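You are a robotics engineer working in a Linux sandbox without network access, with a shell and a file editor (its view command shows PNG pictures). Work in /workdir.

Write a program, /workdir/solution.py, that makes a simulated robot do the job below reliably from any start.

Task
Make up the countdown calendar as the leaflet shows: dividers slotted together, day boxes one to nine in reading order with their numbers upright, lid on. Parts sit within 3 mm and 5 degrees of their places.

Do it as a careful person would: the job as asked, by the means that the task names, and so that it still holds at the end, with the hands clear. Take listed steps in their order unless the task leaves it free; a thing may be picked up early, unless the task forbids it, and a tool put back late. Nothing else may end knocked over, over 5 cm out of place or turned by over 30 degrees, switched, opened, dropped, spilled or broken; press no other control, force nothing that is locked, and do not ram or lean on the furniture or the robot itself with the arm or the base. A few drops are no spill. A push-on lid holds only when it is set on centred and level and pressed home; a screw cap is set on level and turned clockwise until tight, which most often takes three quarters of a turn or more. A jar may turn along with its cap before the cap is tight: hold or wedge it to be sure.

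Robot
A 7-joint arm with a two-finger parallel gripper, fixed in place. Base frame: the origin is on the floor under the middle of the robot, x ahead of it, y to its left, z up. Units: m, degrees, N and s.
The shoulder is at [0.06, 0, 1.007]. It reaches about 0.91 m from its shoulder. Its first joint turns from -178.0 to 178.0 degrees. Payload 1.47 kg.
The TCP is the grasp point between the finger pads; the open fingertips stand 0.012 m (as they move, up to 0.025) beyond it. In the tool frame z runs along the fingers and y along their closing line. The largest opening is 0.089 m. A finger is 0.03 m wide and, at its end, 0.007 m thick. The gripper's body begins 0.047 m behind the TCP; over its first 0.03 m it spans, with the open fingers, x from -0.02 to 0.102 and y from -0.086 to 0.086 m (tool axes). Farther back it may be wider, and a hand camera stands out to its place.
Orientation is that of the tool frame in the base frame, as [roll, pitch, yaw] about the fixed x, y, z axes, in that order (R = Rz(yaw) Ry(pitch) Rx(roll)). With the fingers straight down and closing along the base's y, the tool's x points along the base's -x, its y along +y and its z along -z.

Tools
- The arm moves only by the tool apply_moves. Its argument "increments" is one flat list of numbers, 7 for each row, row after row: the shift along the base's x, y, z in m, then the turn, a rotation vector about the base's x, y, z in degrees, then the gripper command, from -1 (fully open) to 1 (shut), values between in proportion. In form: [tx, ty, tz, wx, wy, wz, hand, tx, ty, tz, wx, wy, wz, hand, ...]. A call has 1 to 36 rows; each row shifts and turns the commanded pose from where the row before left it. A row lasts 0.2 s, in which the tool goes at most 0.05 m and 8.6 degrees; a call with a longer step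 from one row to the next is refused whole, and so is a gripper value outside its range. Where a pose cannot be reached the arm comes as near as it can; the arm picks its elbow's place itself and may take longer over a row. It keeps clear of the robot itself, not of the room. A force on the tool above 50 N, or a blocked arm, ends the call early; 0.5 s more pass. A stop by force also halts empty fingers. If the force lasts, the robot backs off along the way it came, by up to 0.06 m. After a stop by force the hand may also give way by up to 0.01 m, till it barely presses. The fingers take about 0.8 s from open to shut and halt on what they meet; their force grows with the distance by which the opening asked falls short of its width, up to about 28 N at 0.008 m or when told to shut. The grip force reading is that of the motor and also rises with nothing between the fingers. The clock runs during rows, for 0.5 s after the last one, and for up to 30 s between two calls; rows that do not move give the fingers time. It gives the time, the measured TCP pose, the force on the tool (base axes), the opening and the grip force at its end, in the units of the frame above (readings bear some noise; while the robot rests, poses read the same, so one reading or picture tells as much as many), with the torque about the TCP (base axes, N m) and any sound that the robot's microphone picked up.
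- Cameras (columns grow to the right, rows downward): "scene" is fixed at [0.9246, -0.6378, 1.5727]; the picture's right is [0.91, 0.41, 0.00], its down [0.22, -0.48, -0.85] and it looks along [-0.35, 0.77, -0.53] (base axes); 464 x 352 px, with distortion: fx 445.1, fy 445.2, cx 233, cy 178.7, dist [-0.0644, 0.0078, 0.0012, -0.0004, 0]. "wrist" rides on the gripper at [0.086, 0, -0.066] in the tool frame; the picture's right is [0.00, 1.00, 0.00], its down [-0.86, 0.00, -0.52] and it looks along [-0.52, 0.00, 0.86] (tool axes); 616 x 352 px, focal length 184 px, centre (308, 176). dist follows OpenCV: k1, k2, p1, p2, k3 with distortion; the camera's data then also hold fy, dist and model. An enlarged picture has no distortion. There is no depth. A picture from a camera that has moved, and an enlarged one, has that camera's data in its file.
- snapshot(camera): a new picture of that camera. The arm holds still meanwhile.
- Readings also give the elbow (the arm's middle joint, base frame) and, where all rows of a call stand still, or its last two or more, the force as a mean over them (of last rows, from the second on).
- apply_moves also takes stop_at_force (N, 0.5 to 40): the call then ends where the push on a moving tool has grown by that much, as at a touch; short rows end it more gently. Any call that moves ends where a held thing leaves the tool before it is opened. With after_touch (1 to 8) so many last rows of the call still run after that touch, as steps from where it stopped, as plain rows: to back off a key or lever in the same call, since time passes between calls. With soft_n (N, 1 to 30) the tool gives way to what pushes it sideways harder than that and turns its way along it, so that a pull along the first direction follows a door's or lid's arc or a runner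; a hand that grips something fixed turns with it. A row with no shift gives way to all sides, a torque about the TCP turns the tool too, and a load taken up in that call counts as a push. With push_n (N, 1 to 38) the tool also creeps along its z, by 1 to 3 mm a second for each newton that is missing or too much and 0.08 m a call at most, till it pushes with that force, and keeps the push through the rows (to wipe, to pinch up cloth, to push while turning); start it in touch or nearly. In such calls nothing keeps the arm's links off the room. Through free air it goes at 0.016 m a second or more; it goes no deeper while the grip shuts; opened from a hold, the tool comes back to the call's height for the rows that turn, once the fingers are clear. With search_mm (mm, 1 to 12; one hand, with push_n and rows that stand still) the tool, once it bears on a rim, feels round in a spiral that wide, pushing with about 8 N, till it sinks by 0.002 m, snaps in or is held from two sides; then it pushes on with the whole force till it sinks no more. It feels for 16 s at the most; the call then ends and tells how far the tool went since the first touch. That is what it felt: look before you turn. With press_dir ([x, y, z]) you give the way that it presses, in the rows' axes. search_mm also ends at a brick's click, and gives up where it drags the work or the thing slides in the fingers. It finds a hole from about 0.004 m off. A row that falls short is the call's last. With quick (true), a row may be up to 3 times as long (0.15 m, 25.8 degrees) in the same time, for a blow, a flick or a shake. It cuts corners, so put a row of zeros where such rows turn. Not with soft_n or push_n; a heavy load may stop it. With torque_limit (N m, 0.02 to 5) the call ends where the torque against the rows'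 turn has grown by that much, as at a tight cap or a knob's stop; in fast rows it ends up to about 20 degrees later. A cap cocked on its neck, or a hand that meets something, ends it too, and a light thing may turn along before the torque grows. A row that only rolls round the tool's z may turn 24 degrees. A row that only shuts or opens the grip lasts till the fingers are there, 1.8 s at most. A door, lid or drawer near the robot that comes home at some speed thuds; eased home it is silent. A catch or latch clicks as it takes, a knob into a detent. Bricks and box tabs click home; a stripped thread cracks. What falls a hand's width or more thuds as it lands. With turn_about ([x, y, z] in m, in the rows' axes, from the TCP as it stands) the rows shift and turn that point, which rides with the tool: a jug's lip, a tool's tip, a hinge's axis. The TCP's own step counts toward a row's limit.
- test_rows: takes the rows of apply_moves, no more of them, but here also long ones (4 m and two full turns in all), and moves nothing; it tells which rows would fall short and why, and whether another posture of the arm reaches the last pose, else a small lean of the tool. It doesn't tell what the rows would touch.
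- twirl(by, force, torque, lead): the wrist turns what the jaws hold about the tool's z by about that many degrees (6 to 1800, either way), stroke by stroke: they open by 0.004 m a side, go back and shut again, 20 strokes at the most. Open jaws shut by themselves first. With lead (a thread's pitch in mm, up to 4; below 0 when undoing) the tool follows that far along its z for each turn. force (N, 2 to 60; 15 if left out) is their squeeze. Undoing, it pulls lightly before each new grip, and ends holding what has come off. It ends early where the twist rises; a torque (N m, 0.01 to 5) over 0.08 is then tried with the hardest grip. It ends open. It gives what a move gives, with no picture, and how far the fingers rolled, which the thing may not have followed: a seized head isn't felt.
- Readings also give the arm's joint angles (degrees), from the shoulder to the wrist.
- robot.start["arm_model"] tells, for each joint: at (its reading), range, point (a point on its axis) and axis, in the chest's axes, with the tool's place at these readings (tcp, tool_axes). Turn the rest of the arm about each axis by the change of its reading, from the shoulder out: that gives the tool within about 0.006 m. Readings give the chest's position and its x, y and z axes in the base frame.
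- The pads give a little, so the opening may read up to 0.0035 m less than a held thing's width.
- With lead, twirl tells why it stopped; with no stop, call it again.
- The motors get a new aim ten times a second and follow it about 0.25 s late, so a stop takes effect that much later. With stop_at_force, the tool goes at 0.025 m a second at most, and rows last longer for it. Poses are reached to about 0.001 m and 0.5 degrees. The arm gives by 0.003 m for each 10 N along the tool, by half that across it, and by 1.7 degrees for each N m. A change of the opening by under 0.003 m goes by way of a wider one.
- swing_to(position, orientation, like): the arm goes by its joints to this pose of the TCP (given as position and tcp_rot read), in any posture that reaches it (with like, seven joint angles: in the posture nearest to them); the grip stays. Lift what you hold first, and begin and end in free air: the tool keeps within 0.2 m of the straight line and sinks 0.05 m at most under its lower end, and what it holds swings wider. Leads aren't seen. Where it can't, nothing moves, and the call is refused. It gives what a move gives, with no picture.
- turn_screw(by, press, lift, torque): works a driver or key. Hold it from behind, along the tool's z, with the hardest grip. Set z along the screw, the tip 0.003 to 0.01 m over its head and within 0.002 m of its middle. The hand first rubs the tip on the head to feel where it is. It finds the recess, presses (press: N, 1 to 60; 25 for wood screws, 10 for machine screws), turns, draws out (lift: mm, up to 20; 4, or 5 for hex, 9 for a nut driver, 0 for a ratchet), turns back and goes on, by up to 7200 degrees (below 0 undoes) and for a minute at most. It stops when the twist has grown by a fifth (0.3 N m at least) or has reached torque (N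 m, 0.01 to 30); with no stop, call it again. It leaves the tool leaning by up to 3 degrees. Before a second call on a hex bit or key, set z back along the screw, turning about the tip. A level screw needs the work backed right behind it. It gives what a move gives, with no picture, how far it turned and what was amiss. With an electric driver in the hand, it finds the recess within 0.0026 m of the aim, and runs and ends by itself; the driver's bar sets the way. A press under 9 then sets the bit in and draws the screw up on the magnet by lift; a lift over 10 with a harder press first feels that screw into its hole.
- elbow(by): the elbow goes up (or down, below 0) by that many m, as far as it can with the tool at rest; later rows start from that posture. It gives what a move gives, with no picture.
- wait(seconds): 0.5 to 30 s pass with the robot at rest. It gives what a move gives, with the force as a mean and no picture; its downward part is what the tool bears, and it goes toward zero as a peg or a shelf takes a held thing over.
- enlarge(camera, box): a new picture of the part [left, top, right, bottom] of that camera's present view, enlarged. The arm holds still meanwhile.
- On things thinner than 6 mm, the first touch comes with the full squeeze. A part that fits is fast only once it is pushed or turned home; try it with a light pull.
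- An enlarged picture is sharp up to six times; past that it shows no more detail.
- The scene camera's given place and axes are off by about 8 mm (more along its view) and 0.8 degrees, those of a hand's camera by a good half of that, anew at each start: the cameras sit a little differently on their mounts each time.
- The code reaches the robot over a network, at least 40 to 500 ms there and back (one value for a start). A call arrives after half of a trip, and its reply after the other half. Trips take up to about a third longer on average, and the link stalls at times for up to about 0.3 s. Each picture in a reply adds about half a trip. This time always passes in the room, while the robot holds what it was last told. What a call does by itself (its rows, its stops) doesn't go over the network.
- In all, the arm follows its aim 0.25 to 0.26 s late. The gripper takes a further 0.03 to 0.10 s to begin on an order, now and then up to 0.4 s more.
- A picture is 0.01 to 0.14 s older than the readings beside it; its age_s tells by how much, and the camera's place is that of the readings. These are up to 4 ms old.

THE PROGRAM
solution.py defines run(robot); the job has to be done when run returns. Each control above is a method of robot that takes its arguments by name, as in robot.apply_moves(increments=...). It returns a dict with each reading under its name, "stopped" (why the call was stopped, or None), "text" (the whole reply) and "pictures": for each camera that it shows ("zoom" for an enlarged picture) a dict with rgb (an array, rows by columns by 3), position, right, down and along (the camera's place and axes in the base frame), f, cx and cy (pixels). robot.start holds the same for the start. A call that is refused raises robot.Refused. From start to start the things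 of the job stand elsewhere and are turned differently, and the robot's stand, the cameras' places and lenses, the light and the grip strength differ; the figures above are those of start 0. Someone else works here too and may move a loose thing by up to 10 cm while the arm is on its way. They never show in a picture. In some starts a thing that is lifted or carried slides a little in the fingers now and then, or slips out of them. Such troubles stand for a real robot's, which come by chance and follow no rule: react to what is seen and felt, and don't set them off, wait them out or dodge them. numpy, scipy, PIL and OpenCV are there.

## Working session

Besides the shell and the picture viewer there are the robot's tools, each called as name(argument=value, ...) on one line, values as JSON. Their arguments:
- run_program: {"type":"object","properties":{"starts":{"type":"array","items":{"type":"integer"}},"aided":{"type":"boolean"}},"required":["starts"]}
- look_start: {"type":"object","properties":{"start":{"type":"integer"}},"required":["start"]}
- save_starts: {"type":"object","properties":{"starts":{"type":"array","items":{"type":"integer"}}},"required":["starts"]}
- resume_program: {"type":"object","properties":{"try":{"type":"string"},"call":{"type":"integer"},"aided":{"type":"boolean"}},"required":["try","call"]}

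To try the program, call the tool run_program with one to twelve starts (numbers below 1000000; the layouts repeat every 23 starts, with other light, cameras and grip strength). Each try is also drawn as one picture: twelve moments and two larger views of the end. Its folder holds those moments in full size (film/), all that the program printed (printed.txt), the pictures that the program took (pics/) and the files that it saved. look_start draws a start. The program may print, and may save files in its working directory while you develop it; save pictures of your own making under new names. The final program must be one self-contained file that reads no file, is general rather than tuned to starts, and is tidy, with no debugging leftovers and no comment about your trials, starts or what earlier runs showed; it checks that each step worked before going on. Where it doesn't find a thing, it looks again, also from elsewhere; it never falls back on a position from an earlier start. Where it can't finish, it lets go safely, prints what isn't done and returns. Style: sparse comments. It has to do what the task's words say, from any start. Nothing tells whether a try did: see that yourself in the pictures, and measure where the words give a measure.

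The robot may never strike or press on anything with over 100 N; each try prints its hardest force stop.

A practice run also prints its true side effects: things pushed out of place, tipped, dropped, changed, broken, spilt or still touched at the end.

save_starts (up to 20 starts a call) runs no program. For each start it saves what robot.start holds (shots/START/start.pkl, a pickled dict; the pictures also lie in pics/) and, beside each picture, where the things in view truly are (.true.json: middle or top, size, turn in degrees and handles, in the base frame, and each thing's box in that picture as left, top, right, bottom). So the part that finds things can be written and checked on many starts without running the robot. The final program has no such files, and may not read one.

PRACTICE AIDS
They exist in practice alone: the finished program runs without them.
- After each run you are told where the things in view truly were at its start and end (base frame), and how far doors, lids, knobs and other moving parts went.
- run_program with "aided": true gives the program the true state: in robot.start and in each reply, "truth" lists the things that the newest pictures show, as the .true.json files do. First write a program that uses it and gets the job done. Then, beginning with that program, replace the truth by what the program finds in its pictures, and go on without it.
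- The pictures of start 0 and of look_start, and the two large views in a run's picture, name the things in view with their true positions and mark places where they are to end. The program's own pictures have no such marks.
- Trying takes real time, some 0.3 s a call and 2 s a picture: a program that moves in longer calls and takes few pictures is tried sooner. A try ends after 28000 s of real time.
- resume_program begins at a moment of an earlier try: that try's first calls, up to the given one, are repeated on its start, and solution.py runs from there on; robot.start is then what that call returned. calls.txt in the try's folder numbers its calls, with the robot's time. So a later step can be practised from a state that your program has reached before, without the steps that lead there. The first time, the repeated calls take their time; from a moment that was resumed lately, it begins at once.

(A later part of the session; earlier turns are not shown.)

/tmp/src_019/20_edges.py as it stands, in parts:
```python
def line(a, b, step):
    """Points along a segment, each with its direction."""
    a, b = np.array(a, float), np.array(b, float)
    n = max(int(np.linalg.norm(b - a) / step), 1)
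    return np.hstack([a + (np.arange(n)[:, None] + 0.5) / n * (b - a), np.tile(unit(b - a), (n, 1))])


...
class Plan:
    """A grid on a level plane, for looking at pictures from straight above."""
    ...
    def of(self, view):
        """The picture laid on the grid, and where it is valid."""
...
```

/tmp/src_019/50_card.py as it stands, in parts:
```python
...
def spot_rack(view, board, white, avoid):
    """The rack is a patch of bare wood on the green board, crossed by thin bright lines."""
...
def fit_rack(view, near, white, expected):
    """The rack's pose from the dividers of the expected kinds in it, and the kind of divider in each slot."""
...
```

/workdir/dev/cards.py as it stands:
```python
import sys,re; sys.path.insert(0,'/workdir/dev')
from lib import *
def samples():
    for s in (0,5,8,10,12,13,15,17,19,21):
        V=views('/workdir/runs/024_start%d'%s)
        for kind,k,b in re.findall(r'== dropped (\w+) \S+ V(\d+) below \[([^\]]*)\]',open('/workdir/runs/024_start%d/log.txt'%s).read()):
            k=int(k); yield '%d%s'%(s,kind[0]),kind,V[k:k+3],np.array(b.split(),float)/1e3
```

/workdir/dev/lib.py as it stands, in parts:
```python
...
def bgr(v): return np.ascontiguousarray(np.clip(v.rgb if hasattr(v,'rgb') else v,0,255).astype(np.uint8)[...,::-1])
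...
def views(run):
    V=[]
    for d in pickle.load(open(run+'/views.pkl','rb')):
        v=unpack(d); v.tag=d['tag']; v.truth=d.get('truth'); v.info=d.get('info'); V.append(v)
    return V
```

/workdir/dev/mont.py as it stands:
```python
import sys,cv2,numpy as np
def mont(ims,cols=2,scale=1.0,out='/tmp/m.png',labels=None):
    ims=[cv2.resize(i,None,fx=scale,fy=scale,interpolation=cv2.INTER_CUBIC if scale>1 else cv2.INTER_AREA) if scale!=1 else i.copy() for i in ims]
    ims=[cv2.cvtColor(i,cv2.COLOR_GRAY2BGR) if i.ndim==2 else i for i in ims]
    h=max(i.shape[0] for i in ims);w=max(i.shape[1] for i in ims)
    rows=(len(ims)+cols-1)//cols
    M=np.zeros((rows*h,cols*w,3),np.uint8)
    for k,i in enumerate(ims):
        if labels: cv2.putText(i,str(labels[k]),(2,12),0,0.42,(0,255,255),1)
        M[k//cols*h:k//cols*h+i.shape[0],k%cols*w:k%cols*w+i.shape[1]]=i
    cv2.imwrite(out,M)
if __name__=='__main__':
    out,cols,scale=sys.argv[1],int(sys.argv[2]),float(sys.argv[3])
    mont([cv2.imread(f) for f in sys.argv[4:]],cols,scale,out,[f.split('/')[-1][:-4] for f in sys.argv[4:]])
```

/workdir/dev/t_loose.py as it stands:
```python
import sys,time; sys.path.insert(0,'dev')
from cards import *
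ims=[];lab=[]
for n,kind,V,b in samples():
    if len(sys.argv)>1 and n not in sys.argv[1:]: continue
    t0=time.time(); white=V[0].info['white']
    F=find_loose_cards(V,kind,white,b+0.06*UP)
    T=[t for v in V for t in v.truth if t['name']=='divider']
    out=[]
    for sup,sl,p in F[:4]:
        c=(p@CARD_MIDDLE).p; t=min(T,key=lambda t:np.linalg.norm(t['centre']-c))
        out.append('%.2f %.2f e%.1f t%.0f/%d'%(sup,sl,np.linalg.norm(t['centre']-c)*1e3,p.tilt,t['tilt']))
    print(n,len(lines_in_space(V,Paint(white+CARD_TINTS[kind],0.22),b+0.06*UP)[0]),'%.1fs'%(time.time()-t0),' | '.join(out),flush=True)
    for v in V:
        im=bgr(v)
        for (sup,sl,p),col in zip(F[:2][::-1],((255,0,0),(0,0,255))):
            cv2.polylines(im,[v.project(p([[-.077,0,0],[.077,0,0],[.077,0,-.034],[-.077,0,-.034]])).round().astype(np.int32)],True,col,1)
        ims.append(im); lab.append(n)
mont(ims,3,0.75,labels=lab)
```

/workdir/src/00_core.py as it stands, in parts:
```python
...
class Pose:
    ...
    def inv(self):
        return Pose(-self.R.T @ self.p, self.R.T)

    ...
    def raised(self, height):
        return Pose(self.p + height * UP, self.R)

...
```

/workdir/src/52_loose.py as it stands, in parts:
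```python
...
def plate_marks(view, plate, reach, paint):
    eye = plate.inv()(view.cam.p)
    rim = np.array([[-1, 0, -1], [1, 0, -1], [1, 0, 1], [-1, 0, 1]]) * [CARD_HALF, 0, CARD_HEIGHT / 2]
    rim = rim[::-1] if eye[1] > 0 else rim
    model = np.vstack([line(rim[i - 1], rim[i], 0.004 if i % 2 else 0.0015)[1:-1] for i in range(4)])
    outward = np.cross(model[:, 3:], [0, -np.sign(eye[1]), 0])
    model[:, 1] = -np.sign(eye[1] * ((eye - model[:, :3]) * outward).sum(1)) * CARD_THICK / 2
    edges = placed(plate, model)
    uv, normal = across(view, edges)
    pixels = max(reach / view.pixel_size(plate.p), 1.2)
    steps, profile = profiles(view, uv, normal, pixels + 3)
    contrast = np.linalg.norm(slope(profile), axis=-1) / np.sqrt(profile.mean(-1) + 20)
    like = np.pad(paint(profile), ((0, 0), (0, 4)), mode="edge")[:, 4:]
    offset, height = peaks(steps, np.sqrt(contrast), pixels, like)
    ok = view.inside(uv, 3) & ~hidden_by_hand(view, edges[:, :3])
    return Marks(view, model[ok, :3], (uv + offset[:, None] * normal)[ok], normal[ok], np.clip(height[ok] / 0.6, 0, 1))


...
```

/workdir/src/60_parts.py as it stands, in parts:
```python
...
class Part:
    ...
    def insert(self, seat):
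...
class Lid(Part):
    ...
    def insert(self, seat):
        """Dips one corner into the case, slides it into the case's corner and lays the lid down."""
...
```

```bash
cd /workdir; sed -i 's/outward = np.cross(model\[:, 3:\], \[0, -np.sign(eye\[1\]), 0\])/outward = np.cross(model[:, 3:], [0, np.sign(eye[1]), 0])/' src/52_loose.py; python dev/t_loose.py
```

```text
0g 455 5.9s 0.80 1.00 e1.1 t81/81 | 0.52 0.23 e36.9 t12/81 | 0.36 0.37 e50.2 t77/81 | 0.39 0.24 e38.5 t36/81
5g 407 5.5s 0.83 1.00 e0.2 t90/90 | 0.67 1.00 e3.2 t104/90 | 0.61 0.54 e98.8 t167/90 | 0.49 0.51 e35.7 t137/90
5b 340 3.6s 0.79 1.00 e1.1 t87/87 | 0.35 0.58 e31.2 t140/87 | 0.41 0.39 e20.9 t127/0 | 0.46 0.31 e29.6 t89/0
8g 642 4.2s 0.69 1.00 e1.5 t88/86 | 0.52 0.47 e133.4 t85/86 | 0.46 0.43 e135.6 t107/86 | 0.51 0.21 e176.1 t90/86
8b 202 3.2s 0.58 0.71 e1.5 t4/0 | 0.58 0.70 e1.9 t4/0 | 0.60 0.65 e3.3 t3/0 | 0.40 0.55 e186.8 t37/86
10g 268 4.2s 0.85 1.00 e1.1 t90/90 | 0.55 0.31 e91.3 t154/90 | 0.50 0.31 e32.5 t37/90 | 0.69 0.06 e91.9 t163/90
10b 267 4.2s 0.75 1.00 e1.1 t7/7 | 0.75 1.00 e1.1 t7/7 | 0.75 0.99 e1.1 t7/7 | 0.58 1.00 e240.6 t11/7
12g 543 5.5s 0.82 1.00 e0.9 t89/90 | 0.54 0.80 e17.3 t29/90 | 0.48 0.43 e39.7 t110/90 | 0.45 0.38 e25.4 t106/90
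12b 123 3.3s 0.81 1.00 e0.7 t91/91 | 0.48 0.38 e17.1 t142/91 | 0.45 0.29 e65.9 t84/91 | 0.46 0.26 e57.0 t101/91
13b 205 4.1s 0.77 0.99 e0.4 t97/97 | 0.55 0.99 e180.7 t176/97 | 0.51 1.00 e180.0 t16/97 | 0.32 0.26 e44.8 t70/4
13g 229 4.2s 0.71 1.00 e1.2 t90/90 | 0.43 0.38 e45.3 t142/90 | 0.37 0.42 e85.8 t144/90 | 0.40 0.36 e28.3 t159/90
15g 727 6.7s 0.71 1.00 e0.8 t90/90 | 0.59 1.00 e7.7 t66/90 | 0.53 1.00 e10.1 t56/90 | 0.48 0.99 e15.9 t177/90
15b 382 5.0s 0.83 0.64 e0.9 t36/36 | 0.50 0.94 e132.6 t18/36 | 0.50 0.92 e129.7 t27/36 | 0.52 0.89 e74.6 t22/36
17g 287 3.9s 0.83 1.00 e0.9 t87/88 | 0.83 1.00 e0.9 t87/88 | 0.37 0.73 e14.7 t94/88 | 0.44 0.49 e27.7 t36/88
17b 227 3.6s 0.82 1.00 e0.8 t90/90 | 0.50 0.53 e78.9 t15/90 | 0.53 0.29 e81.0 t179/90 | 0.65 0.15 e39.9 t89/0
19g 425 4.7s 0.81 0.97 e0.7 t90/90 | 0.60 0.58 e0.5 t91/90 | 0.38 0.38 e125.1 t125/90 | 0.41 0.28 e14.5 t103/90
19b 132 3.1s 0.82 1.00 e0.5 t66/66 | 0.50 0.71 e166.2 t16/96 | 0.65 0.14 e58.6 t90/66 | 0.48 0.31 e176.6 t91/96
21g 542 5.2s 0.73 1.00 e0.5 t91/92 | 0.38 0.41 e21.2 t132/92 | 0.43 0.35 e24.7 t129/92 | 0.38 0.28 e179.3 t112/92
21b 405 4.8s 0.42 0.36 e22.5 t113/0 | 0.44 0.24 e23.0 t114/0 | 0.35 0.31 e25.9 t88/0 | 0.39 0.26 e20.6 t115/0
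```

```bash
cd /workdir; cat > /tmp/a.py <<'E'
import sys; sys.path.insert(0,'/workdir/dev')
from cards import *
ims=[];lab=[]
for n,kind,V,b in samples():
    ims.append(bgr(V[0])); lab.append(n)
mont(ims[:18],3,0.7,labels=lab)
E
python /tmp/a.py
```

```text
(no output)
```

View /tmp/m.png

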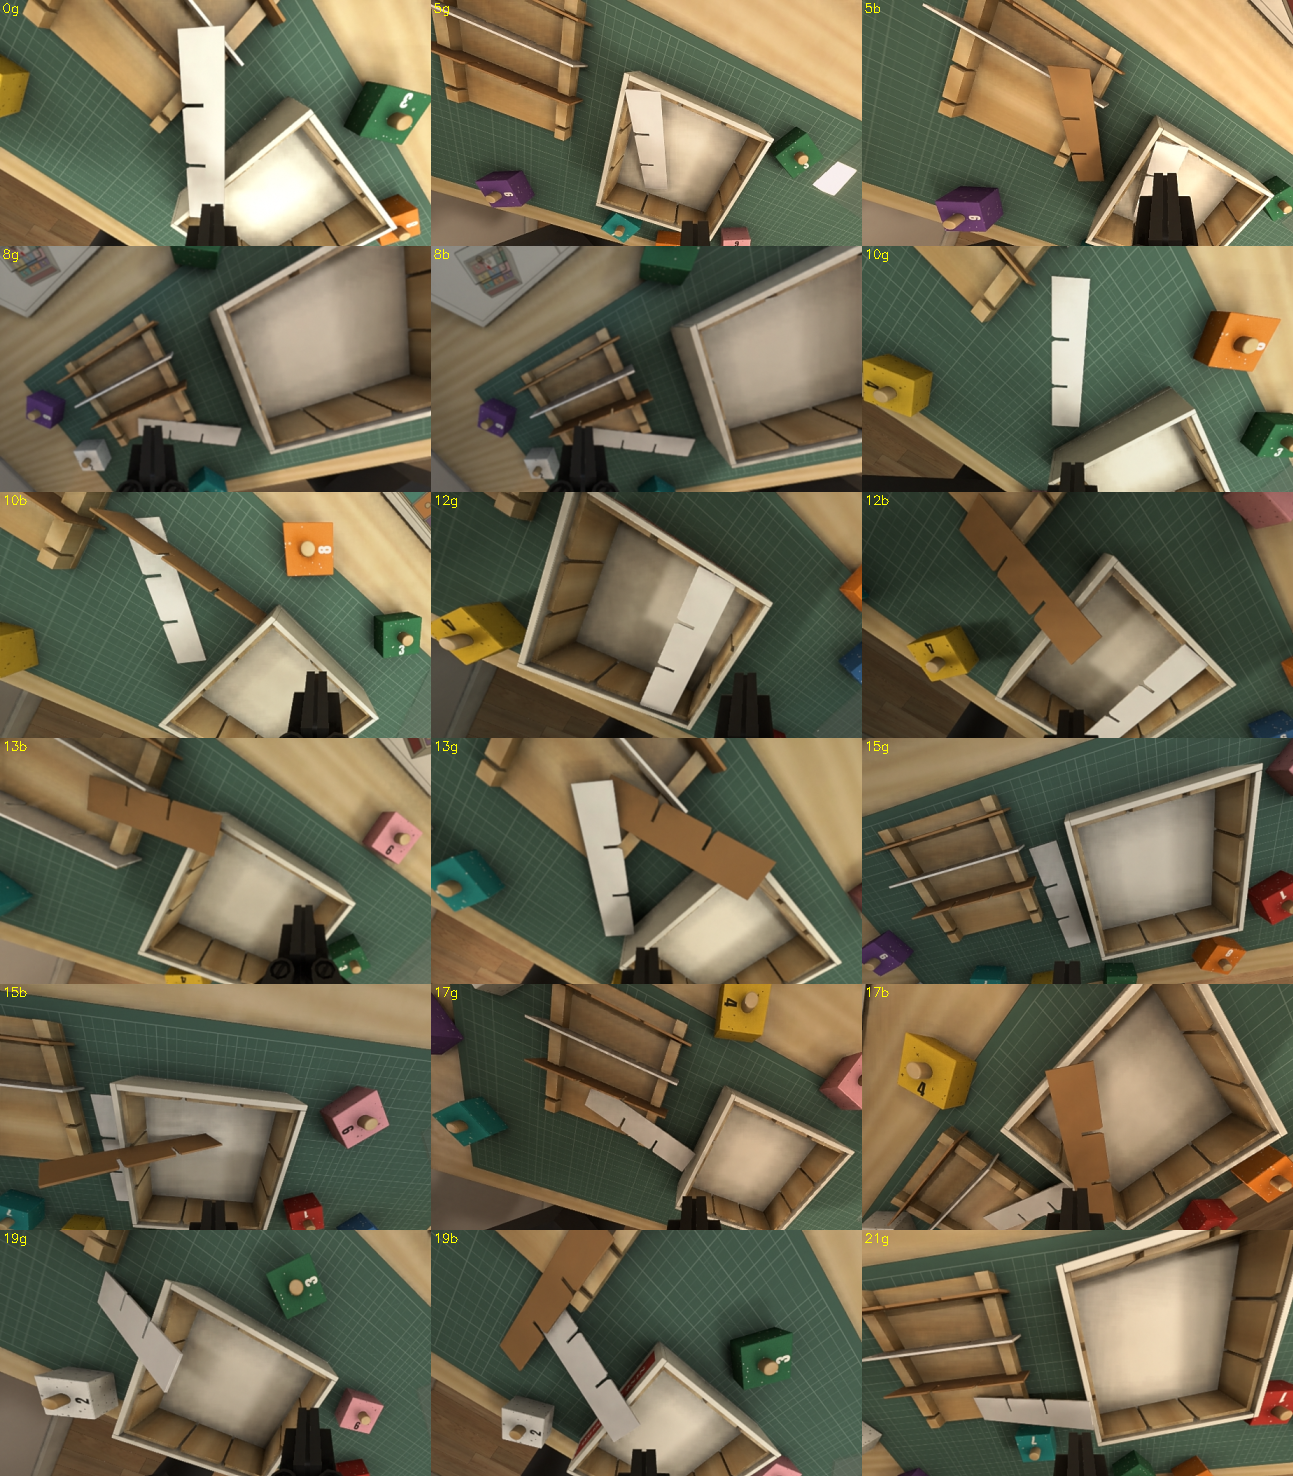

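```bash
cd /workdir; cat > /tmp/a.py <<'E'
import sys; sys.path.insert(0,'/workdir/dev')
from lib import *
V=views('runs/024_start5')
ims=[]
for v in V:
    if 'find_rack' in v.tag:
        board=Pose(*v.info['board']);case=Pose(*v.info['case']);white=v.info['white']
        _,near=spot_rack(v,board,white,case); rack,k,w=fit_rack(v,near,white,{'brown','grey'})
        print(k,rack.inv()(v.cam.p))
        for dz in (-0.02,-0.034):
            im=bgr(Plan(rack.raised(dz),0.1,0.1,0.0005).of(v)[0])
            for x in range(0,401,20): cv2.line(im,(x,0),(x,8 if x%100 else 16),(0,0,255)); cv2.line(im,(0,x),(8 if x%100 else 16,x),(0,0,255))
            ims.append(im)
        break
mont(ims,2,1.3)
E
python /tmp/a.py; cat dev/t_plan.py
```

```text
['grey', 'brown', 'grey', 'brown'] [-0.05 -0.    0.22]
from lib import *
import time
class R: pass
for s in map(int,sys.argv[1:]):
    r=R(); r.start=pickle.load(open(f'/workdir/shots/{s}/start.pkl','rb'))
    d=json.load(open(f'/workdir/shots/{s}/pics/000_scene.true.json')); T=[v for v in d.values() if isinstance(v,list) and v and isinstance(v[0],dict) and 'centre' in v[0]][0]
    j=Job(r); j.white=np.zeros(2); j.find_board(); j.board.p[2]=0.748
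    c=[t for t in T if t['name']=='calendar case'][0]; j.case=Pose([*c['centre'][:2],0.81],rz(c['yaw']))
    out=[];t0=time.time()
    def test(part,pose):
        try: g=j.choose_grasp(part,pose)
        except Setback: return 'X'
        lean=np.degrees(np.arccos(-g.R[2,2]))
        return '%d%s'%(round(lean),'' if j.seat_for(part,g.inv()) is not None else '!')
    D=sorted([t for t in T if t['name']=='divider'],key=lambda t:j.board.inv()(t['centre'])[1])
    parts=[Divider(j,k,sd) for k in('brown','grey') for sd in(1,-1)]
    for p,k in zip(parts,(1,3,0,2)):
        if len(D)==4: out.append(test(p,Pose([*D[k]['centre'][:2],0.788],rz(D[k]['yaw']))))
        j.blocks+=p.blocks
    out.append('|')
    B=[t for t in T if t['name']=='day box']
    res=[[] for _ in B]
    for n in (1,3,5,7,9):
        p=DayBox(j,n)
        for k,t in enumerate(B): res[k].append(test(p,Pose([*t['centre'][:2],t['centre'][2]+.0098],rz(t['yaw']))))
        j.blocks+=p.blocks
    out+=[x[0] if len(set(x))==1 else '/'.join(x) for x in res]
    L=[t for t in T if t['name']=='calendar lid']
    out+=['|']+[test(Lid(j),Pose([*t['centre'][:2],0.753],rz(t['yaw']))) for t in L]
    print(s,'case r=%.2f yaw%d'%(np.hypot(j.case.p[0]-.06,j.case.p[1]),wrap(j.case.yaw-j.board.yaw)),' '.join(out),'%.0fs'%(time.time()-t0),flush=True)
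```

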